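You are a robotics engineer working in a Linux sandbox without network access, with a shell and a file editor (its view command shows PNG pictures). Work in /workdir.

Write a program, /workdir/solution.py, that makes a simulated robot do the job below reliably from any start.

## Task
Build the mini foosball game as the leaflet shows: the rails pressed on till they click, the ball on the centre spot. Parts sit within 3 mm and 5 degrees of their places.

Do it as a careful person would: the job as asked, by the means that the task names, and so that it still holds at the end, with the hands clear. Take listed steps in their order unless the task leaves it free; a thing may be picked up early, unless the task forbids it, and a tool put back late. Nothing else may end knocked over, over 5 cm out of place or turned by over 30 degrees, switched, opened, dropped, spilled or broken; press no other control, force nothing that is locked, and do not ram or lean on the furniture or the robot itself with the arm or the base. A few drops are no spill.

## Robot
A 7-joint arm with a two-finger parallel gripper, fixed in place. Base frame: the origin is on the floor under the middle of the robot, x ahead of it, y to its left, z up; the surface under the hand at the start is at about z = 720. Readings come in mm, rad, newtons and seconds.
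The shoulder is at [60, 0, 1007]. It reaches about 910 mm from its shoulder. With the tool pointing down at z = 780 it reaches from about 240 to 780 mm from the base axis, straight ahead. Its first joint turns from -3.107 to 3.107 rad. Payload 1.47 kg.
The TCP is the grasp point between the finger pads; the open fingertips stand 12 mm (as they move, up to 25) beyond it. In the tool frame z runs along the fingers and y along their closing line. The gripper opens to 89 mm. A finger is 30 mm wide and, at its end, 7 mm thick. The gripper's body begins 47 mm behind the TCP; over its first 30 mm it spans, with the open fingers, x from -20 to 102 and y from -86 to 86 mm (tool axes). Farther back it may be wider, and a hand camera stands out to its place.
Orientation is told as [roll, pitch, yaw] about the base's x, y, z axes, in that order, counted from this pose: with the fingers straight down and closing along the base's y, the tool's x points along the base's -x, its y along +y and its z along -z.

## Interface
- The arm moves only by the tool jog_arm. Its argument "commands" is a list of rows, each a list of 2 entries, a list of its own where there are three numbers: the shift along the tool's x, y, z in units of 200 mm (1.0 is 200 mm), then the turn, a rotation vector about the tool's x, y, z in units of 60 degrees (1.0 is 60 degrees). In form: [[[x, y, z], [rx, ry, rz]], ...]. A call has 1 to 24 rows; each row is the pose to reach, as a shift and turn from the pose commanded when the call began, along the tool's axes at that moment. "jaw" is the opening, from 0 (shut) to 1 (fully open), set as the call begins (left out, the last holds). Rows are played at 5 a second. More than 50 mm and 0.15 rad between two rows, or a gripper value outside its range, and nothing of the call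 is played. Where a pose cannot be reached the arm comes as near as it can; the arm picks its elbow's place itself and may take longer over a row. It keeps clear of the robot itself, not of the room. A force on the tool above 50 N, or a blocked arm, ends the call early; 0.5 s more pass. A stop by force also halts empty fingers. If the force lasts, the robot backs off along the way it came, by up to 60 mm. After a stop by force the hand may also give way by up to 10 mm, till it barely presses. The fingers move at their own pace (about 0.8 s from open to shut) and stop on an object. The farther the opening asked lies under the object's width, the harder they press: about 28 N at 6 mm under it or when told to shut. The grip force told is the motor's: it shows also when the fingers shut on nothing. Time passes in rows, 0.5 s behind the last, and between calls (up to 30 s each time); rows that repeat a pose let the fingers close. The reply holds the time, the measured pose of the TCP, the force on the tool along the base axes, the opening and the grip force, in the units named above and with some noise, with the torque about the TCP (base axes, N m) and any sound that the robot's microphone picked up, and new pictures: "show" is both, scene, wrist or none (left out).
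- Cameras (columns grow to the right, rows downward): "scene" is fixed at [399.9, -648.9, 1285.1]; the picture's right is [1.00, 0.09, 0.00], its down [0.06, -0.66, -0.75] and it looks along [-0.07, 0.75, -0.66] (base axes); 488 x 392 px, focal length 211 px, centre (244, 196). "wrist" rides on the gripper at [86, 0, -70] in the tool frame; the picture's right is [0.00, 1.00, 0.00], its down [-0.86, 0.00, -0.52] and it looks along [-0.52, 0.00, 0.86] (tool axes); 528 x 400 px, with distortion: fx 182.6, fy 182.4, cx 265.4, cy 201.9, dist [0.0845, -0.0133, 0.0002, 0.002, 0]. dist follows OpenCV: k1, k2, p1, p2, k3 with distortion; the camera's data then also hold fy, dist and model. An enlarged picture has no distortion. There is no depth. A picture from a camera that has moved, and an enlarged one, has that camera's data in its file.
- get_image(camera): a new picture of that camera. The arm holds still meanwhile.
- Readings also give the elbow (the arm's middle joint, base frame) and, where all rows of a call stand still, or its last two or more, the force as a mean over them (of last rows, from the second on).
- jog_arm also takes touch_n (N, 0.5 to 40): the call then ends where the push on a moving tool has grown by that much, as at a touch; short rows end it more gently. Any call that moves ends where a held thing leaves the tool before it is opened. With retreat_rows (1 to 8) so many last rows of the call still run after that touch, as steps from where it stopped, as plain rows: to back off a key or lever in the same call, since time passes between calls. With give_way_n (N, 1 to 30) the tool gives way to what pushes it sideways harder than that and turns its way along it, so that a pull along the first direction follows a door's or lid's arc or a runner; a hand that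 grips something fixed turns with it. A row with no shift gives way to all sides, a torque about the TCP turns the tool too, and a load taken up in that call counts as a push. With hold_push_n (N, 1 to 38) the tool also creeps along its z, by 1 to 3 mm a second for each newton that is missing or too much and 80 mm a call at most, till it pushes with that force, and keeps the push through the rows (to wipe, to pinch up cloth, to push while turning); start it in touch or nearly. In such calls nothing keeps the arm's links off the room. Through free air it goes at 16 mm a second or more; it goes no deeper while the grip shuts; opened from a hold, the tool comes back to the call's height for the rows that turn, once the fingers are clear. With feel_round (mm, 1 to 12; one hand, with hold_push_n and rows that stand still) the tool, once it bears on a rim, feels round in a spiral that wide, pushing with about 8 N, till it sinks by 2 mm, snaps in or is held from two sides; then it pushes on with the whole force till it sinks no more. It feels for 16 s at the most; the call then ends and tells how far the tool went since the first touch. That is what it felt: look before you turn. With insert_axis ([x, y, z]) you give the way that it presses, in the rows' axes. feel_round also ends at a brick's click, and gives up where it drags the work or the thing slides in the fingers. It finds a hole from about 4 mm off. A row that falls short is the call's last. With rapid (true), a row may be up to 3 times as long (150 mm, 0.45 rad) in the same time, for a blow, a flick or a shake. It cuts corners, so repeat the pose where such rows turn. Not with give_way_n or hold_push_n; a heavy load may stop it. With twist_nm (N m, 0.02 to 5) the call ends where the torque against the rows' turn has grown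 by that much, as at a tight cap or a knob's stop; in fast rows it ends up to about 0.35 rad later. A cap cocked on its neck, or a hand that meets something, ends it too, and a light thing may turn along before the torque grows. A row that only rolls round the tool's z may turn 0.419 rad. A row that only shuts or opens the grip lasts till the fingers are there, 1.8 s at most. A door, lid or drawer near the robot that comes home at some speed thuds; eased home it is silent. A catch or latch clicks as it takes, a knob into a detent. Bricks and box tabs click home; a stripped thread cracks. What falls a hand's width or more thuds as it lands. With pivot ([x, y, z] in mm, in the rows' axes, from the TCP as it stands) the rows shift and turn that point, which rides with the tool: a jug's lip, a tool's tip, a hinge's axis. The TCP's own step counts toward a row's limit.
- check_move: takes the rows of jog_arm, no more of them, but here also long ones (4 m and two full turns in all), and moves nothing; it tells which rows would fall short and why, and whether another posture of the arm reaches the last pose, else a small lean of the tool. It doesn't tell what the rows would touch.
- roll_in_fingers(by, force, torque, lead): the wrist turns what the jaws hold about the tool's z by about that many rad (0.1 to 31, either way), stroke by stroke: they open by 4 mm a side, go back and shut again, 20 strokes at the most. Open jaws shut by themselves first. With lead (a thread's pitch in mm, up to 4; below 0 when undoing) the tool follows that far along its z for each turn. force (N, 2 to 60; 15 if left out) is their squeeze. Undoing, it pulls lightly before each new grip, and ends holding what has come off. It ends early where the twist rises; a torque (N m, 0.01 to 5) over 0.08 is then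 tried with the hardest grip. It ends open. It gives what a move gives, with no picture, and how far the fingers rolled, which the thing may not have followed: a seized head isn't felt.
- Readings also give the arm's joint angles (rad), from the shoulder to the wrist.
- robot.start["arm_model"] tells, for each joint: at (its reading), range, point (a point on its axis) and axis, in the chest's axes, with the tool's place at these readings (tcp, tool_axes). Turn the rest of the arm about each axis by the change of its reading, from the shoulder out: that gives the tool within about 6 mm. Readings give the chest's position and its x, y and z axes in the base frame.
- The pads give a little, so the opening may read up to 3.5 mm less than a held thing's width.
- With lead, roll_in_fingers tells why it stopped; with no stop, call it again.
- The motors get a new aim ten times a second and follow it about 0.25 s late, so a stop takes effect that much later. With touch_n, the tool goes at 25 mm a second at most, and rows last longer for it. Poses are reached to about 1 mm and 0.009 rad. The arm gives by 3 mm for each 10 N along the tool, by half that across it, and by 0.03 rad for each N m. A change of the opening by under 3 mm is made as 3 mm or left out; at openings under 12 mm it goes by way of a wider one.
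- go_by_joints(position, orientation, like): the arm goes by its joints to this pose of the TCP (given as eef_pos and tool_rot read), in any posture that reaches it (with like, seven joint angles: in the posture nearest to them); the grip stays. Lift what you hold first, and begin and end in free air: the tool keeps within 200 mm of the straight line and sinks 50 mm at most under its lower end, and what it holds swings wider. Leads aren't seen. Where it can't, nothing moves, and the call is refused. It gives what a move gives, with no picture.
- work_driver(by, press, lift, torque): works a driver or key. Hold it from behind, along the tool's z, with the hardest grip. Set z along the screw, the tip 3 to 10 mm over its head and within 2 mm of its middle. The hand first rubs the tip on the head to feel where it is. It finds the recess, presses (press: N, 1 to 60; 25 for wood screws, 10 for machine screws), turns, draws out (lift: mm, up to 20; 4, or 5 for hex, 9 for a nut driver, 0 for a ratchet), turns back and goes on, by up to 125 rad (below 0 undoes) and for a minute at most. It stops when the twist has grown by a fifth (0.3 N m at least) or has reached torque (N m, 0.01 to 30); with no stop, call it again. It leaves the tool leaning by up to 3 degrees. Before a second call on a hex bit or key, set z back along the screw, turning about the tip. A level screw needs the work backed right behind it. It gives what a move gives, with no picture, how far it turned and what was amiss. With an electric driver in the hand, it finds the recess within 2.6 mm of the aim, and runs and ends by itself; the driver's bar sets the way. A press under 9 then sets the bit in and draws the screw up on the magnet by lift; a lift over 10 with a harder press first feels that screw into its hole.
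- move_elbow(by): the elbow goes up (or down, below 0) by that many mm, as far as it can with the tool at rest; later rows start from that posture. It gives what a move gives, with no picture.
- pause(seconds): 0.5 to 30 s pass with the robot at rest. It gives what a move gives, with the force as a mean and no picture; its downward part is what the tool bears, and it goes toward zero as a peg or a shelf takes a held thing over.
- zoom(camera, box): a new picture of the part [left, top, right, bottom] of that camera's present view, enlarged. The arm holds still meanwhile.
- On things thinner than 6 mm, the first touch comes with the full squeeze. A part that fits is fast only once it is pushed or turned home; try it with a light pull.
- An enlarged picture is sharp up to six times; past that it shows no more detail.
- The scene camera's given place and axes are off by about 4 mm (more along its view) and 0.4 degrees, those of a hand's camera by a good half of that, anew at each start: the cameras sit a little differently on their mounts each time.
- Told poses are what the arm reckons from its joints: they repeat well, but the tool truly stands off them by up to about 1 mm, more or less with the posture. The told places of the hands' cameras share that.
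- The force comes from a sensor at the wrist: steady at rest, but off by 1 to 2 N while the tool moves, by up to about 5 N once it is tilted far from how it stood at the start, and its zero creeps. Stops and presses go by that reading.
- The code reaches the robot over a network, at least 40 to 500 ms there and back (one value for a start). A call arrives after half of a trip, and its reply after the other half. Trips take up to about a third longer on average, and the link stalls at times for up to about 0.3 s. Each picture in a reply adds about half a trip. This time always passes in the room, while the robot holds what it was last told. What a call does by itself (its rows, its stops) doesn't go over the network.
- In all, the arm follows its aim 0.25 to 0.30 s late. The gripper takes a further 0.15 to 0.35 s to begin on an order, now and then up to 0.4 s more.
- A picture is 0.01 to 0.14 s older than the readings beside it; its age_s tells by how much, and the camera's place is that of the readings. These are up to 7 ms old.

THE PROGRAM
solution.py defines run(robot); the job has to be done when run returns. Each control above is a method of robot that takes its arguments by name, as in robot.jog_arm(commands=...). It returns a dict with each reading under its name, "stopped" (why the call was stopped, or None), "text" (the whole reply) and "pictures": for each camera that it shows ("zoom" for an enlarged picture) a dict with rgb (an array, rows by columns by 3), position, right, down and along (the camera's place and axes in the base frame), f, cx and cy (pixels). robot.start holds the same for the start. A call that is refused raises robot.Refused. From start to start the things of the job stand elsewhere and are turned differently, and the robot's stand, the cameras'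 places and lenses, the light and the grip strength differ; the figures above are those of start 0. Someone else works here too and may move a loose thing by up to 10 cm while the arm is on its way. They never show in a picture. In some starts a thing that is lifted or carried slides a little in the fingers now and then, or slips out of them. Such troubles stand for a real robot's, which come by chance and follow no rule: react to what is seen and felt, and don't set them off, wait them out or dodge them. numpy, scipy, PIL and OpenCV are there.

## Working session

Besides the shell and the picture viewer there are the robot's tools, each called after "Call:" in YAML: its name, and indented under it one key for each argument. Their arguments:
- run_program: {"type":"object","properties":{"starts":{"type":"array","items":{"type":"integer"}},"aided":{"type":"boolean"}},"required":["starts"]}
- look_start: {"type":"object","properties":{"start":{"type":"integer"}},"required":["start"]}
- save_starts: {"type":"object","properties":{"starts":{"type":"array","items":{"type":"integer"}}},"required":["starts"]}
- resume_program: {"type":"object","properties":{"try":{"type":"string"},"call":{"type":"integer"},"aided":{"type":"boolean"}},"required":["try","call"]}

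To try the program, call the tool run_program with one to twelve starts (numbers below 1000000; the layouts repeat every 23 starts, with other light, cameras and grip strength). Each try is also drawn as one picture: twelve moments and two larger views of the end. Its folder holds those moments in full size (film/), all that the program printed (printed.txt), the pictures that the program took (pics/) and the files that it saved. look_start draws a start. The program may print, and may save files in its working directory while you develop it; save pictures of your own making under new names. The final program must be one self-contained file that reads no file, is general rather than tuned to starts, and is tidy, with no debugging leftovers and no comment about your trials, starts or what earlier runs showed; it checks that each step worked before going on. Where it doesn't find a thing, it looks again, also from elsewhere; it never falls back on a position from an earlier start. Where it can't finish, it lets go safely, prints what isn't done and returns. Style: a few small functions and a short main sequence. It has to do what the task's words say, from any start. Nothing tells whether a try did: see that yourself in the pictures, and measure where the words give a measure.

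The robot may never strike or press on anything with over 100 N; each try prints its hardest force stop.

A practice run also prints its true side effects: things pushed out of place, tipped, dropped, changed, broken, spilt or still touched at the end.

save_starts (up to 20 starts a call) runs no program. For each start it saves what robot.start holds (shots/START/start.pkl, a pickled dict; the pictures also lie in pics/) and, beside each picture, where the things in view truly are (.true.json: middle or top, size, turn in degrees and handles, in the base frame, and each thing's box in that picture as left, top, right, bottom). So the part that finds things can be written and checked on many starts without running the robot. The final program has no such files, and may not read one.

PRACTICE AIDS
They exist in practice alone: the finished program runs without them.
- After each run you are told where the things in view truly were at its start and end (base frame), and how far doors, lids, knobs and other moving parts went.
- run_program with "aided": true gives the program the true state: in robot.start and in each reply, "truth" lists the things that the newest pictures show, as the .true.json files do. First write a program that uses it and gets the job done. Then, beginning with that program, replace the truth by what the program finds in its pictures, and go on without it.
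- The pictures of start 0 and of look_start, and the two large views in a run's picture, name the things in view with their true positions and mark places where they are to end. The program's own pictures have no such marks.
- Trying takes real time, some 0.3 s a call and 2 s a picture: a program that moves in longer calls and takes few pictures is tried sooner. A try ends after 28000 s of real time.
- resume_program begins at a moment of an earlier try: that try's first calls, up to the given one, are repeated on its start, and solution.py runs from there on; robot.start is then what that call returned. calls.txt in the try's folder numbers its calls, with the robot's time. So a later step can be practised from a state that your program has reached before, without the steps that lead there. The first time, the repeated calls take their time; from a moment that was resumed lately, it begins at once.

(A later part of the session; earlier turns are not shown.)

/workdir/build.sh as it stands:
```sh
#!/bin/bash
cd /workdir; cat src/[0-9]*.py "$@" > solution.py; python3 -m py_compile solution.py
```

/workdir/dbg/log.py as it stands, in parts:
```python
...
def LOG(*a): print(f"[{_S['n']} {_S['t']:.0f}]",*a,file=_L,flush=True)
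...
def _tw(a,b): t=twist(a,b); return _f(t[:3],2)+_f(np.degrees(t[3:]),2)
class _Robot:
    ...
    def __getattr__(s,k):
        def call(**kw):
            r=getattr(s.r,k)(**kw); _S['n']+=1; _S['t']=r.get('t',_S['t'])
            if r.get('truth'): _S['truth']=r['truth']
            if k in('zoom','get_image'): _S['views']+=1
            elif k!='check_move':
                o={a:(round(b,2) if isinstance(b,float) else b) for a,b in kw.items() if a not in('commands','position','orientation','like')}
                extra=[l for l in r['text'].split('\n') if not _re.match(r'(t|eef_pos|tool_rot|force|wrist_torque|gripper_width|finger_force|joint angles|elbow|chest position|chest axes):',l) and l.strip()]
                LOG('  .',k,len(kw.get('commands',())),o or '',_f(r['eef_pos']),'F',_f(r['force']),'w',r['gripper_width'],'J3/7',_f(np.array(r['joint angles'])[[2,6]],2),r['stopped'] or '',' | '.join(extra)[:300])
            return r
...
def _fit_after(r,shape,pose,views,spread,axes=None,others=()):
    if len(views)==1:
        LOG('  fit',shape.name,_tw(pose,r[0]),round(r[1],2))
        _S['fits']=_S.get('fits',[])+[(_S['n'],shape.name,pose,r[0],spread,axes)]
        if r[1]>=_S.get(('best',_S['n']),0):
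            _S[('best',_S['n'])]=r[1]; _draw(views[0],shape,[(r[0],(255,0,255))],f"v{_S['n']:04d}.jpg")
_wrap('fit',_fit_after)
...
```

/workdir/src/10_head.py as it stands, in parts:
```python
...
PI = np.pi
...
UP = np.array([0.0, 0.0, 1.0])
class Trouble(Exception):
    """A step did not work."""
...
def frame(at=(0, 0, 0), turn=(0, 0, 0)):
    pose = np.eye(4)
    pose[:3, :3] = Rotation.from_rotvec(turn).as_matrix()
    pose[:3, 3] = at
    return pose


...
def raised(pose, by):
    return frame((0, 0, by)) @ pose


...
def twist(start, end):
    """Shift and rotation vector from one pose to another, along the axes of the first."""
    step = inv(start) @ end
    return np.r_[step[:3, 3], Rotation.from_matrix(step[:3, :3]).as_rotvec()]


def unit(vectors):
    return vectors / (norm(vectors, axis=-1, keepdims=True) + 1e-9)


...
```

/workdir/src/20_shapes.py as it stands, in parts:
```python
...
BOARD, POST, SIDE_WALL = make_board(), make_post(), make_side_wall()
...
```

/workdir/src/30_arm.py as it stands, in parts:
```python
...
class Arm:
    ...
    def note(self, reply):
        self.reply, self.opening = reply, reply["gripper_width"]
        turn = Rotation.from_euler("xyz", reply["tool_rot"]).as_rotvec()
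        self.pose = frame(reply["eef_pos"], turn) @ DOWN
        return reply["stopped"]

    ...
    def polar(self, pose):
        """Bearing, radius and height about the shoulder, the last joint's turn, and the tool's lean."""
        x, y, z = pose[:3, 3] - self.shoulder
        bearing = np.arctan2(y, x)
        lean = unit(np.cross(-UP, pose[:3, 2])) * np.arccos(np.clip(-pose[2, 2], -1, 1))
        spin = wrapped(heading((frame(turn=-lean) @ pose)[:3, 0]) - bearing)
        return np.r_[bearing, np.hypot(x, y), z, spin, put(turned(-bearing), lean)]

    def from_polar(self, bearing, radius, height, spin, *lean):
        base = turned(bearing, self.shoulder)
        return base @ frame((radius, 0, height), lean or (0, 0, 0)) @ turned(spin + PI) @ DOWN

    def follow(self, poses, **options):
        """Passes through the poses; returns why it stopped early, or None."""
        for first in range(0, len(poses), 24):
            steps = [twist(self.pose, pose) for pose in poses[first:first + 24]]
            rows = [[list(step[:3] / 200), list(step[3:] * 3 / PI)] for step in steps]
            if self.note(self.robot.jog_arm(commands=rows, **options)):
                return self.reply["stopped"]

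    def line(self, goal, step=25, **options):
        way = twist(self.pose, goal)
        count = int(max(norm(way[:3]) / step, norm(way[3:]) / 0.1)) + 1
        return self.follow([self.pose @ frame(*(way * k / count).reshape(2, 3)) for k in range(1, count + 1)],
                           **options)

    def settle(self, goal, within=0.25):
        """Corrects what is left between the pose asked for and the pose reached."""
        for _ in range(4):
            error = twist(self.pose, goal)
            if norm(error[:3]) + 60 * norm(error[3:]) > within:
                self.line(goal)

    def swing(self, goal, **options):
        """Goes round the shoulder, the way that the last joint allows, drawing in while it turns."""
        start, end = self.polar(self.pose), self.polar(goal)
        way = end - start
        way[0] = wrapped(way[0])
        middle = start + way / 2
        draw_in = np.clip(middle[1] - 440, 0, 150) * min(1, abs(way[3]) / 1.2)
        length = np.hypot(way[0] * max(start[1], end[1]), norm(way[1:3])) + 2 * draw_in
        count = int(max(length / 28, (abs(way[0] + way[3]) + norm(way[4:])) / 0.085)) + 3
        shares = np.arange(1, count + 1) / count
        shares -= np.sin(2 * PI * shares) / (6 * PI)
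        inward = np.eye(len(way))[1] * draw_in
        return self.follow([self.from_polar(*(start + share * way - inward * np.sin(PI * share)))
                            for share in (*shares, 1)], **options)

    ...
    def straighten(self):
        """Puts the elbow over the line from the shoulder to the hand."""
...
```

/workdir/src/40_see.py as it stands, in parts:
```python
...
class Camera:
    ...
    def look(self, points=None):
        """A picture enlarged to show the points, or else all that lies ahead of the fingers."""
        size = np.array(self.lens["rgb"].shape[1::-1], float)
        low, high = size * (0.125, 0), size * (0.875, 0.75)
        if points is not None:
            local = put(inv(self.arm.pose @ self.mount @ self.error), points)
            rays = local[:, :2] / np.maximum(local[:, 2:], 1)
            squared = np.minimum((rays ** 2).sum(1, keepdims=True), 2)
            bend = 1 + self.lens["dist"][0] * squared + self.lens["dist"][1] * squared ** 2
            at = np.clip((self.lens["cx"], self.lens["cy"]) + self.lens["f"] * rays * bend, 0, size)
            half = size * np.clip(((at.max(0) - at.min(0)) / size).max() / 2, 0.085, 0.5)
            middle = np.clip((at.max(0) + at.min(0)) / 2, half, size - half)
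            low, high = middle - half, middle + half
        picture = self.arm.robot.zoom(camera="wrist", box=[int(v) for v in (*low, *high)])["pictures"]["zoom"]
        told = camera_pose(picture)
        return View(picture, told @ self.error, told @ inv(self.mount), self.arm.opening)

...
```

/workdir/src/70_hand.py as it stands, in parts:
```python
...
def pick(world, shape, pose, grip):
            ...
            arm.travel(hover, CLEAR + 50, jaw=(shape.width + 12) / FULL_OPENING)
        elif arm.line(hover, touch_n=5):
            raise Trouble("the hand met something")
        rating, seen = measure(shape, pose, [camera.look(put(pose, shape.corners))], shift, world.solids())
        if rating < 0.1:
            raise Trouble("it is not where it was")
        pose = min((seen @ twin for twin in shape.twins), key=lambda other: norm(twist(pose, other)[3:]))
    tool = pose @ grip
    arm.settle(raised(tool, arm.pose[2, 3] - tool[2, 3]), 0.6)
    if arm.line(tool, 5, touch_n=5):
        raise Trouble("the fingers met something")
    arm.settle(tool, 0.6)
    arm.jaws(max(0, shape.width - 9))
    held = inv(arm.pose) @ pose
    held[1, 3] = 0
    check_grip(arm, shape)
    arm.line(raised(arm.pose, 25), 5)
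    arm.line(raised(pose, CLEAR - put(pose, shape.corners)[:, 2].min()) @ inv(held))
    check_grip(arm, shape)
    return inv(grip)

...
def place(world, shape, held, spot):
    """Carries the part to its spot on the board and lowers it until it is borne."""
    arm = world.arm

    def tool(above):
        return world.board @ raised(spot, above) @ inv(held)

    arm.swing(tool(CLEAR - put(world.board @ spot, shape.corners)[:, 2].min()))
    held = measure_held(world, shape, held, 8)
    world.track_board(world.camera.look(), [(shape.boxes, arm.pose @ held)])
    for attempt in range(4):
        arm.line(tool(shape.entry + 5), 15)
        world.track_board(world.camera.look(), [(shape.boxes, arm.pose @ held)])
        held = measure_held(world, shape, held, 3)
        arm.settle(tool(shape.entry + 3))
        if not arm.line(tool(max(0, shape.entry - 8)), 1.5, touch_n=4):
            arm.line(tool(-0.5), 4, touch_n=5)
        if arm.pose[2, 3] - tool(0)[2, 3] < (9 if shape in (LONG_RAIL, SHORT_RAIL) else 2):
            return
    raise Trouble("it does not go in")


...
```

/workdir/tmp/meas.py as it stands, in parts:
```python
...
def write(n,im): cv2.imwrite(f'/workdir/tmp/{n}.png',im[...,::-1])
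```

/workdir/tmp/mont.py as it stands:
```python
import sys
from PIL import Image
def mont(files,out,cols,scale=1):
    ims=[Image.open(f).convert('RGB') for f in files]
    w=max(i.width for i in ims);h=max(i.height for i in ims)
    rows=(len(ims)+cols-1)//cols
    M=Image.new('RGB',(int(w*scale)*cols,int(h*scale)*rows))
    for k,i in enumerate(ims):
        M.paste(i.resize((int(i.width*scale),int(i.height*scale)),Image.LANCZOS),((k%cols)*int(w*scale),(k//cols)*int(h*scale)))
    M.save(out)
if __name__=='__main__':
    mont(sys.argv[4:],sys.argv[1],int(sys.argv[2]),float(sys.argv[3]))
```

Call:
run_program:
  starts: [7]

```text
start 7: the program ran to its end; ended at 281 s after 189 calls; force stops 0; side effects: minifoos post3 is still touched; picture: runs/008_start7/film.png
truly, at the start (base frame, mm): game board middle [399.0, 399.0, 732.0], turned -41.0 degrees; corner post middle [150.0, 347.0, 762.0], turned -31.0 degrees; corner post middle [108.0, 381.0, 762.0], turned -24.0 degrees; corner post middle [267.0, 226.0, 762.0], turned -32.0 degrees; corner post middle [398.0, 68.0, 762.0], turned 111.0 degrees; side wall middle [522.0, 212.0, 754.0], turned 44.0 degrees; red goal wall middle [351.0, 228.0, 750.0], turned -47.0 degrees; side wall middle [552.0, 181.0, 754.0], turned 44.0 degrees; blue goal wall middle [205.0, 359.0, 750.0], turned -44.0 degrees; red two-player rod middle [142.0, 535.0, 758.0], turned -45.0 degrees; blue three-player rod middle [134.0, 604.0, 758.0], turned 135.0 degrees; red three-player rod middle [65.0, 611.0, 758.0], turned -45.0 degrees; blue two-player rod middle [210.0, 527.0, 758.0], turned 135.0 degrees; small ball middle [-24.0, 629.0, 734.0], turned -72.0 degrees; long rail middle [578.0, 122.0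, 728.0], turned 45.0 degrees; short rail middle [596.0, -18.0, 728.0], turned 57.0 degrees
truly, at the end (base frame, mm): game board middle [399.0, 399.0, 732.0], turned -41.0 degrees; corner post middle [150.0, 347.0, 762.0], turned -31.0 degrees; corner post middle [345.0, 561.0, 770.0], turned -41.0 degrees; corner post middle [231.0, 430.0, 770.0], turned -41.0 degrees; corner post middle [453.0, 238.0, 785.0], turned 139.0 degrees; side wall middle [522.0, 212.0, 754.0], turned 44.0 degrees; red goal wall middle [351.0, 228.0, 750.0], turned -47.0 degrees; side wall middle [552.0, 181.0, 754.0], turned 44.0 degrees; blue goal wall middle [205.0, 359.0, 750.0], turned -44.0 degrees; red two-player rod middle [142.0, 535.0, 758.0], turned -45.0 degrees; blue three-player rod middle [134.0, 604.0, 758.0], turned 135.0 degrees; red three-player rod middle [65.0, 611.0, 758.0], turned -45.0 degrees; blue two-player rod middle [210.0, 527.0, 758.0], turned 135.0 degrees; small ball middle [-24.0, 629.0, 734.0], turned -72.0 degrees; long rail middle [578.0, 122.0, 728.0], turned 45.0 degrees; short rail middle [596.0, -18.0, 728.0], turned 57.0 degrees
ine 871, in run
    build(world, shape, spot)
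    ~~~~~^^^^^^^^^^^^^^^^^^^^
  File "solution.py", line 859, in build
    place(world, shape, held, spot @ twin)
    ~~~~~^^^^^^^^^^^^^^^^^^^^^^^^^^^^^^^^^
  File "solution.py", line 896, in w
    try: r=f(*a,**k)
           ~^^^^^^^^
  File "solution.py", line 843, in place
    raise Trouble("it does not go in")
<run_path>.Trouble: it does not go in
```

```bash
cd /workdir && ls runs/008_start7 | head -5; grep -n -E "CAL|SURVEY" runs/008_start7/log.txt; awk '/PLAN/{c++} c==1||c==3' runs/008_start7/log.txt | cut -c1-210 | head -110
```

```text
calls.txt
film
film.png
log.txt
pics
30:[18 48] CAL (2.56 -3.30 -0.42)(0.20 -0.18 0.04) (400.6 398.0 743.1)
47:[48 97] SURVEY missing []
[48 97] PLAN corner post 0.0 (268.5 224.8 720.0) grip (0.0 0.0 76.9) lean 0 spin 1.75
[49 132]   . jog_arm 24 {'jaw': 0.4} (261.2 264.0 895.4) F (0.1 0.0 0.4) w 35.6 J3/7 (0.58 -2.08)  joints allow a turn about the tool's z of: [2.269, -1.047]
[50 134]   . jog_arm 5 {'jaw': 0.4} (268.1 225.3 882.3) F (0.1 0.4 0.0) w 35.6 J3/7 (0.54 -2.01)  joints allow a turn about the tool's z of: [2.094, -2.094]
[51 134]   fit corner post (-0.71 -0.12 0.00)(0.00 0.00 0.42) 0.75
[51 134]   fit corner post (2.07 0.57 0.00)(0.00 0.00 -15.45) 0.37
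[51 134]   fit corner post (3.57 -0.99 0.00)(0.00 0.00 -3.66) 0.25
[51 134]   fit corner post (1.60 -2.09 0.00)(0.00 0.00 11.32) 0.42
[51 134]  measure corner post 0.32 (267.9 225.1 720.0)
[52 137]   . jog_arm 2 {'touch_n': 5} (268.0 225.0 848.5) F (0.3 0.1 0.1) w 35.6 J3/7 (0.60 -2.02)  joints allow a turn about the tool's z of: [2.793, -1.222]
[53 137]   fit corner post (-0.41 -0.20 0.00)(0.00 0.00 0.05) 0.73
[53 137]   fit corner post (0.80 1.25 0.00)(0.00 0.00 -9.75) 0.23
[53 137]   fit corner post (3.48 -1.01 0.00)(0.00 0.00 -3.96) 0.26
[53 137]   fit corner post (2.70 -1.93 0.00)(0.00 0.00 10.68) 0.41
[53 137]  measure corner post 0.33 (267.4 225.1 720.0)
[54 138]   . jog_arm 1  (268.1 225.1 848.7) F (0.2 0.2 0.0) w 35.6 J3/7 (0.60 -2.02)  joints allow a turn about the tool's z of: [2.793, -1.222]
[55 139]   . jog_arm 1  (266.7 225.0 848.7) F (0.1 0.2 0.2) w 35.6 J3/7 (0.61 -2.01)  joints allow a turn about the tool's z of: [2.618, -1.222]
[56 140]   . jog_arm 1  (268.1 225.0 848.8) F (0.1 0.0 0.1) w 35.6 J3/7 (0.60 -2.02)  joints allow a turn about the tool's z of: [2.793, -1.222]
[57 141]   . jog_arm 1  (267.1 225.1 847.7) F (0.2 0.1 0.1) w 35.6 J3/7 (0.60 -2.02)  joints allow a turn about the tool's z of: [2.793, -1.222]
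[58 143]   . jog_arm 11 {'touch_n': 5} (267.3 225.5 797.0) F (0.2 0.3 0.2) w 35.6 J3/7 (0.66 -1.97)  joints allow a turn about the tool's z of: [3.316, -1.222]
[59 144]   . jog_arm 1  (267.7 224.9 797.1) F (0.1 0.2 0.3) w 35.6 J3/7 (0.66 -1.97)  joints allow a turn about the tool's z of: [3.316, -1.222]
[60 145]   . jog_arm 1  (267.8 224.8 797.1) F (0.1 0.4 0.1) w 35.6 J3/7 (0.66 -1.97)  joints allow a turn about the tool's z of: [3.316, -1.222]
[61 146]   . jog_arm 1  (267.4 225.9 797.2) F (0.2 0.3 0.2) w 35.6 J3/7 (0.66 -1.97)  joints allow a turn about the tool's z of: [3.316, -1.222]
[62 147]   . jog_arm 1  (267.2 224.6 795.8) F (0.3 0.2 0.2) w 35.6 J3/7 (0.67 -1.96)  joints allow a turn about the tool's z of: [3.316, -1.222]
[63 149]   . jog_arm 3 {'jaw': 0.17} (267.0 224.7 796.0) F (0.2 0.1 0.2) w 24.1 J3/7 (0.67 -1.95)  mean force: [0.21, 0.18, 0.3] | joints allow a turn about the tool's z of: [3.316, -1.222]
[64 150]   . jog_arm 6  (266.7 224.7 821.4) F (0.1 -0.2 -0.3) w 24.1 J3/7 (0.62 -1.99)  joints allow a turn about the tool's z of: [2.967, -1.222]
[65 152]   . jog_arm 4  (267.1 225.1 908.3) F (-0.1 -0.1 -0.1) w 24.1 J3/7 (0.54 -2.03)  joints allow a turn about the tool's z of: [1.745, -2.269]
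[65 152] PICK corner post done
[66 155]   . jog_arm 12  (232.9 429.7 907.5) F (-0.2 0.2 -0.2) w 24.1 J3/7 (0.95 -1.18)  joints allow a turn about the tool's z of: [4.189, -2.443]
[67 155]   fit corner post (1.28 -0.13 0.29)(-0.23 -0.37 0.04) 0.67
[68 155]   fit board (-0.01 0.20 0.20)(0.00 0.00 0.01) 0.8
[69 157]   . jog_arm 6  (231.6 428.6 824.5) F (-0.3 0.2 0.1) w 24.1 J3/7 (0.89 -0.98)  joints allow a turn about the tool's z of: [4.189, -2.443]
[70 157]   fit board (-0.29 0.32 0.02)(0.00 0.00 0.04) 0.81
[71 157]   fit corner post (-0.82 -0.03 0.07)(-0.06 0.47 0.03) 0.66
[72 158]   . jog_arm 1  (232.3 429.5 823.8) F (0.2 0.2 -0.2) w 24.1 J3/7 (0.88 -0.98)  joints allow a turn about the tool's z of: [4.189, -2.443]
[73 159]   . jog_arm 1  (232.5 429.5 822.5) F (0.1 0.1 -0.3) w 24.1 J3/7 (0.88 -0.97)  joints allow a turn about the tool's z of: [4.189, -2.443]
[74 160]   . jog_arm 1  (231.3 429.5 823.7) F (0.0 0.1 -0.4) w 24.1 J3/7 (0.89 -0.97)  joints allow a turn about the tool's z of: [4.189, -2.443]
[75 161]   . jog_arm 1  (231.9 429.9 821.9) F (0.0 0.1 -0.5) w 24.1 J3/7 (0.88 -0.97)  joints allow a turn about the tool's z of: [4.189, -2.443]
[76 163]   . jog_arm 7 {'touch_n': 4} (231.8 428.9 818.8) F (-0.6 0.0 -0.1) w 24.1 J3/7 (0.87 -0.96) stopped in row 5: the force on the tool changed by as much as was asked; the commanded pose now lies on the r
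[77 163]   . jog_arm 1  (233.0 430.4 825.5) F (0.0 0.2 -0.4) w 24.1 J3/7 (0.89 -0.98)  joints allow a turn about the tool's z of: [4.189, -2.443]
[78 163]   fit board (-0.00 -0.01 0.07)(0.00 0.00 -0.01) 0.81
[79 163]   fit corner post (0.81 -0.02 0.02)(-0.02 -0.54 0.02) 0.64
[80 165]   . jog_arm 1  (231.7 428.9 822.8) F (0.3 0.4 -0.3) w 24.1 J3/7 (0.89 -0.98)  joints allow a turn about the tool's z of: [4.189, -2.443]
[81 166]   . jog_arm 1  (231.4 429.9 822.6) F (0.0 0.0 -0.1) w 24.1 J3/7 (0.89 -0.98)  joints allow a turn about the tool's z of: [4.189, -2.443]
[82 166]   . jog_arm 1  (232.9 429.9 822.6) F (0.0 0.2 -0.3) w 24.1 J3/7 (0.89 -0.98)  joints allow a turn about the tool's z of: [4.189, -2.443]
[83 167]   . jog_arm 1  (231.8 428.7 823.5) F (0.0 0.1 -0.1) w 24.1 J3/7 (0.89 -0.98)  joints allow a turn about the tool's z of: [4.189, -2.443]
[84 169]   . jog_arm 8 {'touch_n': 4} (231.8 429.2 819.0) F (0.1 -0.1 0.9) w 24.1 J3/7 (0.88 -0.98) stopped in row 5: the force on the tool changed by as much as was asked; the commanded pose now lies on the ro
[85 170]   . jog_arm 1  (232.0 430.1 825.0) F (-0.1 0.2 -0.3) w 24.1 J3/7 (0.89 -0.98)  joints allow a turn about the tool's z of: [4.189, -2.443]
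[86 170]   fit board (0.11 -0.16 -0.30)(0.00 0.00 -0.03) 0.81
[87 170]   fit corner post (-0.81 0.01 0.01)(0.00 0.52 0.01) 0.64
[88 171]   . jog_arm 1  (231.6 429.4 822.7) F (0.1 0.1 -0.1) w 24.1 J3/7 (0.88 -0.96)  joints allow a turn about the tool's z of: [4.189, -2.443]
[89 172]   . jog_arm 1  (232.7 429.5 822.7) F (0.1 0.2 -0.4) w 24.1 J3/7 (0.88 -0.97)  joints allow a turn about the tool's z of: [4.189, -2.443]
[90 173]   . jog_arm 1  (231.5 429.5 822.5) F (-0.1 0.0 -0.6) w 24.1 J3/7 (0.88 -0.96)  joints allow a turn about the tool's z of: [4.189, -2.443]
[91 173]   . jog_arm 1  (231.6 429.4 822.4) F (-0.1 0.4 -0.4) w 24.1 J3/7 (0.88 -0.97)  joints allow a turn about the tool's z of: [4.189, -2.443]
[92 175]   . jog_arm 8 {'touch_n': 4} (231.9 428.8 818.7) F (-0.1 -0.6 0.3) w 24.1 J3/7 (0.88 -0.96) stopped in row 5: the force on the tool changed by as much as was asked; the commanded pose now lies on the r
[93 176]   . jog_arm 1  (233.1 429.8 825.7) F (0.2 0.1 -0.4) w 24.1 J3/7 (0.89 -0.98)  joints allow a turn about the tool's z of: [4.189, -2.443]
[94 176]   fit board (0.01 0.11 0.15)(0.00 0.00 -0.02) 0.81
[95 176]   fit corner post (0.79 0.01 0.04)(0.01 -0.55 0.01) 0.63
[96 177]   . jog_arm 1  (231.4 429.4 821.8) F (0.1 0.4 -0.2) w 24.1 J3/7 (0.89 -0.98)  joints allow a turn about the tool's z of: [4.189, -2.443]
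[97 178]   . jog_arm 1  (232.6 429.6 822.9) F (0.0 0.3 -0.3) w 24.1 J3/7 (0.89 -0.99)  joints allow a turn about the tool's z of: [4.189, -2.443]
[98 179]   . jog_arm 1  (231.9 430.0 822.7) F (-0.1 0.2 -0.2) w 24.1 J3/7 (0.88 -0.98)  joints allow a turn about the tool's z of: [4.189, -2.443]
[99 180]   . jog_arm 1  (232.0 429.9 822.4) F (-0.3 0.0 -0.1) w 24.1 J3/7 (0.89 -0.98)  joints allow a turn about the tool's z of: [4.189, -2.443]
[100 182]   . jog_arm 8 {'touch_n': 4} (232.1 428.7 812.5) F (-0.1 -0.3 0.0) w 24.1 J3/7 (0.86 -0.96)  joints allow a turn about the tool's z of: [4.189, -2.443]
[101 183]   . jog_arm 3 {'touch_n': 5} (231.8 428.8 804.0) F (0.0 -1.3 0.7) w 24.1 J3/7 (0.84 -0.93) stopped in row 3: the force on the tool changed by as much as was asked; the commanded pose now lies on the r
[101 183] PLACE corner post done
[102 185]   . jog_arm 3 {'jaw': 0.38} (232.7 429.8 804.2) F (-0.1 0.2 0.0) w 34.4 J3/7 (0.84 -0.94)  mean force: [-0.39, -0.37, 0.2] | joints allow a turn about the tool's z of: [4.189, -2.443]
[103 187]   . jog_arm 5  (232.6 429.7 834.3) F (-0.2 -0.1 -0.3) w 34.4 J3/7 (0.91 -1.01)  joints allow a turn about the tool's z of: [4.189, -2.443]
[104 188]   . jog_arm 2  (232.1 429.9 871.9) F (-0.4 0.4 0.1) w 34.4 J3/7 (0.98 -1.10)  joints allow a turn about the tool's z of: [4.189, -2.443]
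[136 227] PLAN corner post 0.0 (398.5 66.5 720.0) grip (0.0 0.0 76.9) lean 0 spin 1.75
[137 228]   . jog_arm 1 {'jaw': 0.4} (345.9 560.2 882.8) F (0.2 0.3 -0.4) w 34.4 J3/7 (0.76 -1.03)  joints allow a turn about the tool's z of: [4.363, -2.269]
[138 234]   . jog_arm 24 {'jaw': 0.4} (406.1 85.8 881.4) F (-0.1 0.5 0.1) w 34.4 J3/7 (0.65 -1.93)  joints allow a turn about the tool's z of: [5.585, -1.222]
[139 235]   . jog_arm 3 {'jaw': 0.4} (398.3 66.3 881.7) F (-0.1 0.3 0.2) w 34.4 J3/7 (0.60 -1.97)  joints allow a turn about the tool's z of: [5.76, -1.222]
[140 235]   fit corner post (-1.04 -0.20 0.00)(0.00 0.00 -0.74) 0.71
[140 235]   fit corner post (1.50 0.95 0.00)(0.00 0.00 -15.22) 0.39
[140 235]   fit corner post (3.02 -0.17 0.00)(0.00 0.00 -3.26) 0.26
[140 235]   fit corner post (1.06 -2.14 0.00)(0.00 0.00 11.38) 0.4
[140 235]  measure corner post 0.25 (397.9 67.4 720.0)
[141 237]   . jog_arm 2 {'touch_n': 5} (398.1 67.8 849.8) F (0.3 -0.2 -0.1) w 34.4 J3/7 (0.64 -1.92)  joints allow a turn about the tool's z of: [5.585, -1.222]
[142 237]   fit corner post (0.10 0.08 0.00)(0.00 0.00 -0.08) 0.61
[142 237]   fit corner post (1.47 2.04 0.00)(0.00 0.00 -2.74) 0.2
[142 237]   fit corner post (3.60 -0.92 0.00)(0.00 0.00 -4.57) 0.22
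[142 237]   fit corner post (2.07 -1.60 0.00)(0.00 0.00 11.09) 0.35
[142 237]  measure corner post 0.2 (398.0 67.4 720.0)
[143 239]   . jog_arm 1  (398.3 67.4 848.7) F (0.0 0.2 0.1) w 34.4 J3/7 (0.64 -1.92)  joints allow a turn about the tool's z of: [5.585, -1.222]
[144 240]   . jog_arm 1  (397.0 67.3 849.6) F (0.1 -0.2 0.2) w 34.4 J3/7 (0.63 -1.93)  joints allow a turn about the tool's z of: [5.585, -1.222]
[145 240]   . jog_arm 1  (398.7 67.0 850.6) F (0.0 -0.1 -0.4) w 34.4 J3/7 (0.64 -1.92)  joints allow a turn about the tool's z of: [5.585, -1.222]
[146 241]   . jog_arm 1  (398.7 67.1 849.2) F (-0.1 0.1 0.0) w 34.4 J3/7 (0.63 -1.92)  joints allow a turn about the tool's z of: [5.585, -1.222]
[147 244]   . jog_arm 11 {'touch_n': 5} (397.6 68.2 797.5) F (0.0 0.4 -0.2) w 34.4 J3/7 (0.68 -1.83)  joints allow a turn about the tool's z of: [5.585, -1.222]
[148 245]   . jog_arm 1  (397.8 67.2 796.5) F (0.1 0.0 0.1) w 34.4 J3/7 (0.68 -1.81)  joints allow a turn about the tool's z of: [5.585, -1.222]
[149 246]   . jog_arm 1  (398.2 67.2 796.7) F (0.2 0.2 -0.6) w 34.4 J3/7 (0.68 -1.80)  joints allow a turn about the tool's z of: [5.585, -1.222]
[150 247]   . jog_arm 1  (398.4 67.0 796.7) F (0.0 0.0 -0.1) w 34.4 J3/7 (0.67 -1.82)  joints allow a turn about the tool's z of: [5.585, -1.222]
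[151 247]   . jog_arm 1  (397.9 67.9 798.0) F (0.0 0.0 -0.2) w 34.4 J3/7 (0.68 -1.83)  joints allow a turn about the tool's z of: [5.585, -1.222]
[152 249]   . jog_arm 3 {'jaw': 0.17} (397.7 67.9 798.0) F (0.2 0.1 -0.1) w 24.1 J3/7 (0.68 -1.83)  mean force: [0.05, 0.06, -0.08] | joints allow a turn about the tool's z of: [5.585, -1.222]
[153 251]   . jog_arm 5  (397.8 68.2 822.9) F (0.1 0.1 -0.5) w 24.1 J3/7 (0.65 -1.88)  joints allow a turn about the tool's z of: [5.585, -1.222]
[154 252]   . jog_arm 4  (397.0 67.5 909.4) F (0.4 0.0 -0.4) w 24.1 J3/7 (0.58 -1.97)  joints allow a turn about the tool's z of: [5.76, -1.222]
[154 252] PICK corner post done
[155 255]   . jog_arm 10  (454.0 236.8 908.7) F (-0.1 -0.1 -0.4) w 24.1 J3/7 (0.82 -1.84)  joints allow a turn about the tool's z of: [4.887, -1.222]
[156 255]   fit corner post (1.52 0.07 -2.90)(-0.06 0.01 0.02) 0.67
[157 255]   fit board (-0.07 -0.51 -0.37)(0.00 0.00 -0.04) 0.91
[158 257]   . jog_arm 6  (452.8 236.5 827.6) F (-0.4 0.5 -0.1) w 24.1 J3/7 (0.82 -1.67)  joints allow a turn about the tool's z of: [4.887, -1.92]
[159 257]   fit board (-0.22 0.41 -0.05)(0.00 0.00 0.03) 0.92
[160 257]   fit corner post (0.03 -0.04 -0.01)(-0.04 -0.01 0.02) 0.66
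[161 258]   . jog_arm 1  (452.6 237.4 825.5) F (0.3 -0.4 -0.4) w 24.1 J3/7 (0.82 -1.67)  joints allow a turn about the tool's z of: [4.887, -1.92]
[162 259]   . jog_arm 1  (452.6 237.3 825.5) F (0.2 -0.3 -0.4) w 24.1 J3/7 (0.82 -1.67)  joints allow a turn about the tool's z of: [4.887, -1.92]
[163 260]   . jog_arm 1  (452.7 235.9 826.5) F (0.1 0.1 -0.5) w 24.1 J3/7 (0.82 -1.68)  joints allow a turn about the tool's z of: [4.887, -1.92]
[164 261]   . jog_arm 1  (453.5 238.4 826.2) F (-0.1 0.1 -0.4) w 24.1 J3/7 (0.81 -1.66)  joints allow a turn about the tool's z of: [4.887, -1.92]
[165 263]   . jog_arm 8 {'touch_n': 4} (452.9 237.0 822.3) F (-0.3 0.0 0.1) w 24.1 J3/7 (0.81 -1.66) stopped in row 5: the force on the tool changed by as much as was asked; the commanded pose now lies on the r
[166 263]   . jog_arm 1  (453.0 237.6 827.5) F (0.4 -0.3 -0.1) w 24.1 J3/7 (0.82 -1.68)  joints allow a turn about the tool's z of: [4.887, -1.92]
[167 263]   fit board (-0.15 -0.27 0.07)(0.00 0.00 -0.02) 0.92
[168 263]   fit corner post (-0.04 -0.02 -0.04)(-0.02 0.06 0.02) 0.65
[169 265]   . jog_arm 1  (452.4 237.7 826.0) F (0.1 0.1 -0.5) w 24.1 J3/7 (0.82 -1.68)  joints allow a turn about the tool's z of: [4.887, -1.92]
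```

```bash
cd /workdir && sed -i 's/|chest axes):/|chest axes|joints allow[^:]*|mean force):/' dbg/log.py && sed -n 54,58p runs/008_start7/calls.txt | cut -c1-400; grep -m1 "stopped in row" runs/008_start7/log.txt | cut -c100-; cat > dbg/noise.py <<'EOF'


def run(robot):
    arm=Arm(robot); arm.straighten(); L=open('log.txt','w')
    arm.swing(arm.from_polar(arm.polar(arm.pose)[0],500,-80,1.0))
    base=arm.pose
    def do(tag,steps,**o):
        p0=arm.pose
        r=robot.jog_arm(commands=[[list(np.array(s[:3])/200),list(np.array((list(s)+[0]*3)[3:6])*3/PI)] for s in steps],**o); arm.note(r)
        t=twist(base,arm.pose); print(tag,np.round(t[:3],2),np.round(np.degrees(t[3:]),2),file=L)
    for k in range(3): do('zero',[(0,0,0)])
    for k in range(8): do('x+.1',[(.1,0,0)])
    for k in range(8): do('x-.3',[(-.3,0,0)])
    for k in range(6): do('x+.6',[(.6,0,0)])
    for k in range(5): do('y+1',[(0,1,0)])
    for k in range(5): do('z+2',[(0,0,2)])
    for k in range(5): do('z-2 x5',[(0,0,-2)]*5)
    for k in range(4): do('z+2 touch',[(0,0,1),(0,0,2)],touch_n=4)
    for k in range(3): do('zero',[(0,0,0)]*4)
    for k in range(4): do('there and back',[(0,0,5),(0,0,0)])
    for k in range(4): do('give',[(0,0,-1),(0,0,-2)],give_way_n=5)
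    for k in range(4): do('hold',[(0,0,0),(0,0,0)],hold_push_n=1)
EOF
./build.sh dbg/noise.py
```

```text
54 138.1 s jog_arm
55 138.9 s jog_arm
56 139.8 s jog_arm
57 140.6 s jog_arm
58 143.4 s jog_arm
) stopped in row 5: the force on the tool changed by as much as was asked; the commanded pose now lies on the row's line, as far along as the tool got joints allow a turn about the tool's z of: [4.189, -2.443] | stopped in row 5: the force on the tool changed by as much as was asked; the commanded pose now lies on the row's line, as far along as the tool got
```

Call:
run_program:
  starts: [7]

```text
start 7: the program ran to its end; ended at 75 s after 62 calls; force stops 0; side effects: none; picture: runs/009_start7/film.png
truly, at the start (base frame, mm): game board middle [399.0, 399.0, 732.0], turned -41.0 degrees; corner post middle [150.0, 347.0, 762.0], turned -31.0 degrees; corner post middle [108.0, 381.0, 762.0], turned -24.0 degrees; corner post middle [267.0, 226.0, 762.0], turned -32.0 degrees; corner post middle [398.0, 68.0, 762.0], turned 111.0 degrees; side wall middle [522.0, 212.0, 754.0], turned 44.0 degrees; red goal wall middle [351.0, 228.0, 750.0], turned -47.0 degrees; side wall middle [552.0, 181.0, 754.0], turned 44.0 degrees; blue goal wall middle [205.0, 359.0, 750.0], turned -44.0 degrees; red two-player rod middle [142.0, 535.0, 758.0], turned -45.0 degrees; blue three-player rod middle [134.0, 604.0, 758.0], turned 135.0 degrees; red three-player rod middle [65.0, 611.0, 758.0], turned -45.0 degrees; blue two-player rod middle [210.0, 527.0, 758.0], turned 135.0 degrees; small ball middle [-24.0, 629.0, 734.0], turned -72.0 degrees; long rail middle [578.0, 122.0, 728.0], turned 45.0 degrees; short rail middle [596.0, -18.0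, 728.0], turned 57.0 degrees
truly, at the end (base frame, mm): game board middle [399.0, 399.0, 732.0], turned -41.0 degrees; corner post middle [150.0, 347.0, 762.0], turned -31.0 degrees; corner post middle [108.0, 381.0, 762.0], turned -24.0 degrees; corner post middle [267.0, 226.0, 762.0], turned -32.0 degrees; corner post middle [398.0, 68.0, 762.0], turned 111.0 degrees; side wall middle [522.0, 212.0, 754.0], turned 44.0 degrees; red goal wall middle [351.0, 228.0, 750.0], turned -47.0 degrees; side wall middle [552.0, 181.0, 754.0], turned 44.0 degrees; blue goal wall middle [205.0, 359.0, 750.0], turned -44.0 degrees; red two-player rod middle [142.0, 535.0, 758.0], turned -45.0 degrees; blue three-player rod middle [134.0, 604.0, 758.0], turned 135.0 degrees; red three-player rod middle [65.0, 611.0, 758.0], turned -45.0 degrees; blue two-player rod middle [210.0, 527.0, 758.0], turned 135.0 degrees; small ball middle [-24.0, 629.0, 734.0], turned -72.0 degrees; long rail middle [578.0, 122.0, 728.0], turned 45.0 degrees; short rail middle [596.0, -18.0, 728.0], turned 57.0 degrees
```

```bash
cd /workdir && cat runs/009_start7/log.txt
```

```text
zero [ 0.02 -0.14  0.1 ] [0. 0. 0.]
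zero [ 0.02 -0.14  0.1 ] [0. 0. 0.]
zero [ 0.02 -0.14  0.1 ] [0. 0. 0.]
x+.1 [ 0.02 -0.14  0.1 ] [0. 0. 0.]
x+.1 [ 0.02 -0.14  0.1 ] [0. 0. 0.]
x+.1 [ 0.02 -0.14  0.1 ] [0. 0. 0.]
x+.1 [ 0.02 -0.14  0.1 ] [0. 0. 0.]
x+.1 [ 1.52 -0.12  0.19] [0. 0. 0.]
x+.1 [ 1.44 -0.06  0.19] [0. 0. 0.]
x+.1 [ 1.44 -0.06  0.19] [0. 0. 0.]
x+.1 [ 1.44 -0.06  0.19] [0. 0. 0.]
x-.3 [ 1.44 -0.06  0.19] [0. 0. 0.]
x-.3 [-0.09 -0.3   0.3 ] [0. 0. 0.]
x-.3 [ 0.05 -0.28  0.3 ] [0. 0. 0.]
x-.3 [ 0.05 -0.28  0.3 ] [0. 0. 0.]
x-.3 [ 0.05 -0.28  0.3 ] [0. 0. 0.]
x-.3 [ 0.05 -0.28  0.3 ] [0. 0. 0.]
x-.3 [-1.48 -0.16  0.11] [0. 0. 0.]
x-.3 [-1.34 -0.14  0.11] [0. 0. 0.]
x+.6 [-1.26 -0.19  0.11] [0. 0. 0.]
x+.6 [ 0.35 -0.38  0.4 ] [0. 0. 0.]
x+.6 [ 0.21 -0.4   0.4 ] [0. 0. 0.]
x+.6 [ 1.79 -0.44  0.29] [0. 0. 0.]
x+.6 [ 1.71 -0.38  0.29] [0. 0. 0.]
x+.6 [ 2.43 -0.91  0.08] [0. 0. 0.]
y+1 [2.   0.52 0.19] [0. 0. 0.]
y+1 [2.08 1.82 0.39] [0. 0. 0.]
y+1 [3.01 2.75 0.18] [0. 0. 0.]
y+1 [2.06 3.32 0.09] [0. 0. 0.]
y+1 [2.71 4.21 0.28] [0. 0. 0.]
z+2 [1.99 4.38 2.29] [0. 0. 0.]
z+2 [2.18 4.62 4.38] [0. 0. 0.]
z+2 [2.25 4.71 6.38] [0. 0. 0.]
z+2 [2.22 4.98 8.18] [0. 0. 0.]
z+2 [2.57 5.11 9.58] [0. 0. 0.]
z-2 x5 [2.28 5.07 8.38] [0. 0. 0.]
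z-2 x5 [2.35 5.01 6.38] [0. 0. 0.]
z-2 x5 [2.36 4.87 4.38] [0. 0. 0.]
z-2 x5 [2.12 4.9  2.49] [0. 0. 0.]
z-2 x5 [2.25 4.93 0.48] [0. 0. 0.]
z+2 touch [2.   4.74 2.29] [0. 0. 0.]
z+2 touch [2.22 4.84 4.38] [0. 0. 0.]
z+2 touch [2.31 4.79 6.28] [0. 0. 0.]
z+2 touch [2.4  4.73 8.08] [0. 0. 0.]
zero [2.48 4.67 8.08] [0. 0. 0.]
zero [2.4  4.73 8.08] [0. 0. 0.]
zero [2.48 4.67 8.08] [0. 0. 0.]
there and back [2.3  4.43 7.58] [0. 0. 0.]
there and back [2.8  4.93 7.88] [0. 0. 0.]
there and back [2.6  4.83 8.38] [0. 0. 0.]
there and back [2.5  4.53 7.88] [0. 0. 0.]
give [2.15 4.4  5.89] [0. 0. 0.]
give [2.71 4.85 3.98] [0. 0. 0.]
give [2.56 4.83 2.08] [0. 0. 0.]
give [ 2.51  4.61 -0.22] [0. 0. 0.]
hold [2.46 4.53 1.18] [0. 0. 0.]
hold [2.46 4.53 1.98] [0. 0. 0.]
hold [2.41 4.45 3.08] [0. 0. 0.]
hold [2.7  4.49 3.78] [0. 0. 0.]
```

```bash
cd /workdir; cd runs/008_start7 && python3 ../../tmp/mont.py ../../tmp/o.png 3 1 v0071.jpg v0079.jpg v0070.jpg v0053.jpg v0156.jpg v0159.jpg
```

```text
(no output)
```

View /workdir/tmp/o.png

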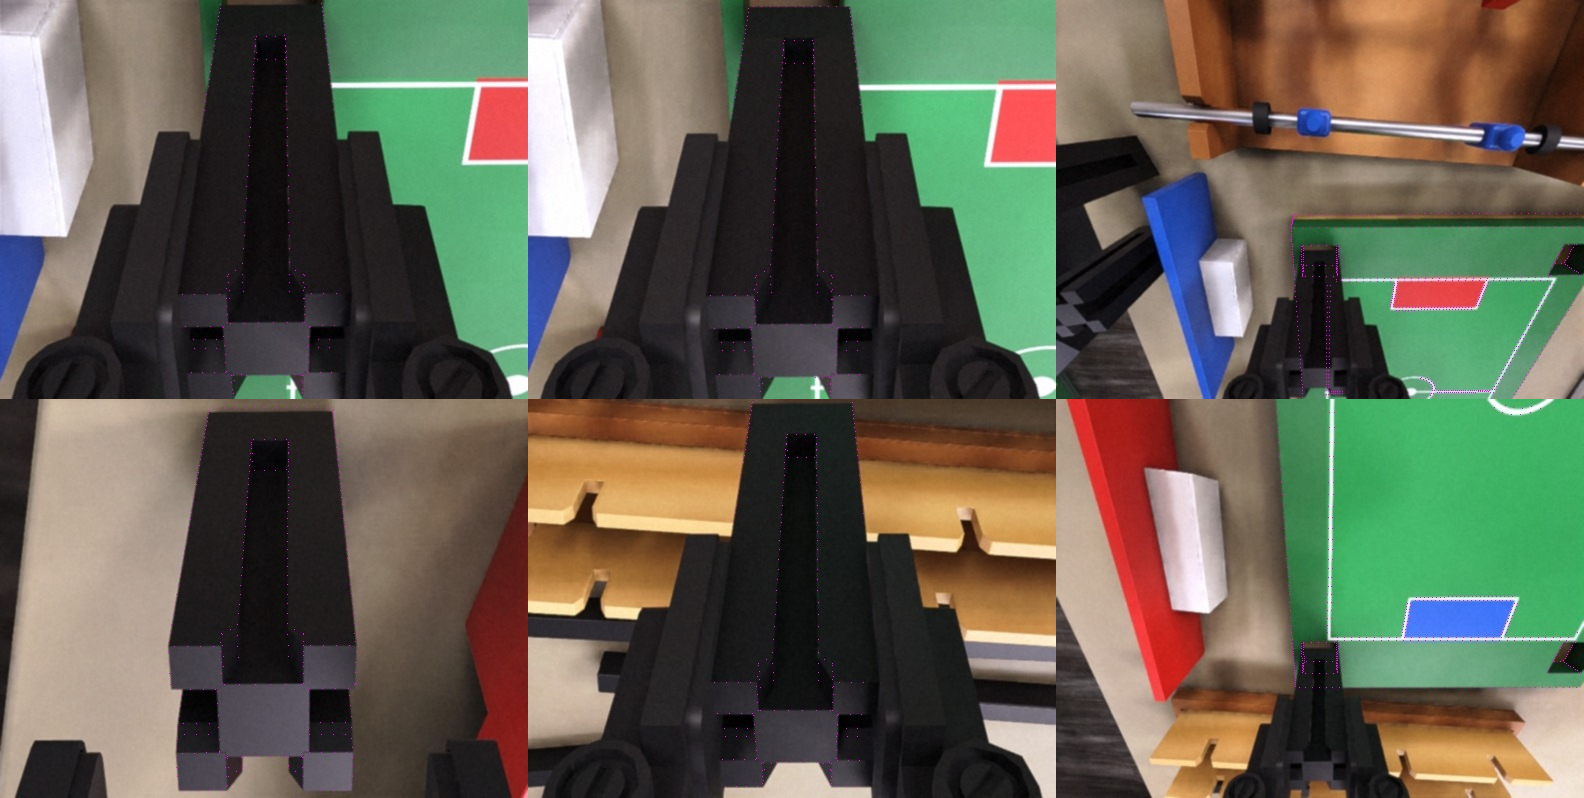

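```bash
cd /workdir && python3 - <<'EOF'
p='/workdir/src/40_see.py'; s=open(p).read()
s=s.replace("half = size * np.clip(((at.max(0) - at.min(0)) / size).max() / 2, 0.085, 0.5)","half = size * np.clip(((np.ptp(at, axis=0) + 30) / size).max() / 2, 0.085, 0.5)")
open(p,'w').write(s)
p='/workdir/src/30_arm.py'; s=open(p).read()
a=s.index("    def settle("); b=s.index("    def swing(")
s=s[:a]+'''    def settle(self, goal):
        """Comes to the goal closely. The joints stick in small steps, so each try backs off and returns."""
        aside = 2.5 * unit(np.cross(UP, goal[:3, 3] - self.shoulder)) + 4 * UP
        for _ in range(5):
            if norm(goal[:2, 3] - self.pose[:2, 3]) < 0.3 and norm(twist(self.pose, goal)[2:] * (1, 300, 300, 300)) < 1.2:
                return
            self.follow([frame(aside) @ goal] * 2 + [goal])

'''+s[b:]
open(p,'w').write(s)
p='/workdir/src/70_hand.py'; s=open(p).read()
s=s.replace('''    arm.settle(raised(tool, arm.pose[2, 3] - tool[2, 3]), 0.6)
    if arm.line(tool, 5, touch_n=5):
        raise Trouble("the fingers met something")
    arm.settle(tool, 0.6)
''','''    if arm.follow([raised(tool, above) for above in np.linspace(arm.pose[2, 3] - tool[2, 3], 0, 14)], touch_n=5):
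        raise Trouble("the fingers met something")
''')
s=s.replace('''        arm.settle(tool(shape.entry + 3))
        if not arm.line(tool(max(0, shape.entry - 8)), 1.5, touch_n=4):
            arm.line(tool(-0.5), 4, touch_n=5)
''','''        arm.settle(tool(shape.entry + 2.5))
        if not arm.line(tool(max(0, shape.entry - 8)), 1.5, touch_n=4):
            arm.line(tool(-0.5), 4, touch_n=5)
        elif shape is POST:
            arm.follow([arm.pose] * 2, hold_push_n=8, feel_round=2.5, insert_axis=list(-arm.pose[2, :3]))
''')
open(p,'w').write(s)
p='/workdir/dbg/log.py'; s=open(p).read()
s=s.replace("r['stopped'] or '',' | '.join(extra)[:300]","' | '.join(extra).replace('the force on the tool changed by as much as was asked; the commanded pose now lies on the row\\'s line, as far along as the tool got','TOUCH')[:400]")
s=s.replace("""        LOG('  fit',shape.name,_tw(pose,r[0]),round(r[1],2))
""","")
s=s.replace("""            _S[('best'""","""            LOG('  fit',shape.name,_tw(pose,r[0]),round(r[1],2))
            _S[('best'""")
open(p,'w').write(s)
EOF
./build.sh dbg/log.py
```

```text
(no output)
```

Call:
run_program:
  starts: [7]

```text
start 7: the program ran to its end; ended at 255 s after 99 calls; force stops 0; side effects: minifoos post2 is still touched; picture: runs/010_start7/film.png
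truly, at the start (base frame, mm): game board middle [399.0, 399.0, 732.0], turned -41.0 degrees; corner post middle [150.0, 347.0, 762.0], turned -31.0 degrees; corner post middle [108.0, 381.0, 762.0], turned -24.0 degrees; corner post middle [267.0, 226.0, 762.0], turned -32.0 degrees; corner post middle [398.0, 68.0, 762.0], turned 111.0 degrees; side wall middle [522.0, 212.0, 754.0], turned 44.0 degrees; red goal wall middle [351.0, 228.0, 750.0], turned -47.0 degrees; side wall middle [552.0, 181.0, 754.0], turned 44.0 degrees; blue goal wall middle [205.0, 359.0, 750.0], turned -44.0 degrees; red two-player rod middle [142.0, 535.0, 758.0], turned -45.0 degrees; blue three-player rod middle [134.0, 604.0, 758.0], turned 135.0 degrees; red three-player rod middle [65.0, 611.0, 758.0], turned -45.0 degrees; blue two-player rod middle [210.0, 527.0, 758.0], turned 135.0 degrees; small ball middle [-24.0, 629.0, 734.0], turned -72.0 degrees; long rail middle [578.0, 122.0, 728.0], turned 45.0 degrees; short rail middle [596.0, -18.0, 728.0], turned 57.0 degrees
truly, at the end (base frame, mm): game board middle [398.0, 399.0, 732.0], turned -41.0 degrees; corner post middle [150.0, 347.0, 762.0], turned -31.0 degrees; corner post middle [108.0, 381.0, 762.0], turned -24.0 degrees; corner post middle [227.0, 430.0, 783.0], turned -42.0 degrees; corner post middle [398.0, 68.0, 762.0], turned 111.0 degrees; side wall middle [522.0, 212.0, 754.0], turned 44.0 degrees; red goal wall middle [351.0, 228.0, 750.0], turned -47.0 degrees; side wall middle [552.0, 181.0, 754.0], turned 44.0 degrees; blue goal wall middle [205.0, 359.0, 750.0], turned -44.0 degrees; red two-player rod middle [142.0, 535.0, 758.0], turned -45.0 degrees; blue three-player rod middle [134.0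, 604.0, 758.0], turned 135.0 degrees; red three-player rod middle [65.0, 611.0, 758.0], turned -45.0 degrees; blue two-player rod middle [210.0, 527.0, 758.0], turned 135.0 degrees; small ball middle [-24.0, 629.0, 734.0], turned -72.0 degrees; long rail middle [578.0, 122.0, 728.0], turned 45.0 degrees; short rail middle [596.0, -18.0, 728.0], turned 57.0 degrees
ine 872, in run
    build(world, shape, spot)
    ~~~~~^^^^^^^^^^^^^^^^^^^^
  File "solution.py", line 860, in build
    place(world, shape, held, spot @ twin)
    ~~~~~^^^^^^^^^^^^^^^^^^^^^^^^^^^^^^^^^
  File "solution.py", line 897, in w
    try: r=f(*a,**k)
           ~^^^^^^^^
  File "solution.py", line 844, in place
    raise Trouble("it does not go in")
<run_path>.Trouble: it does not go in
```

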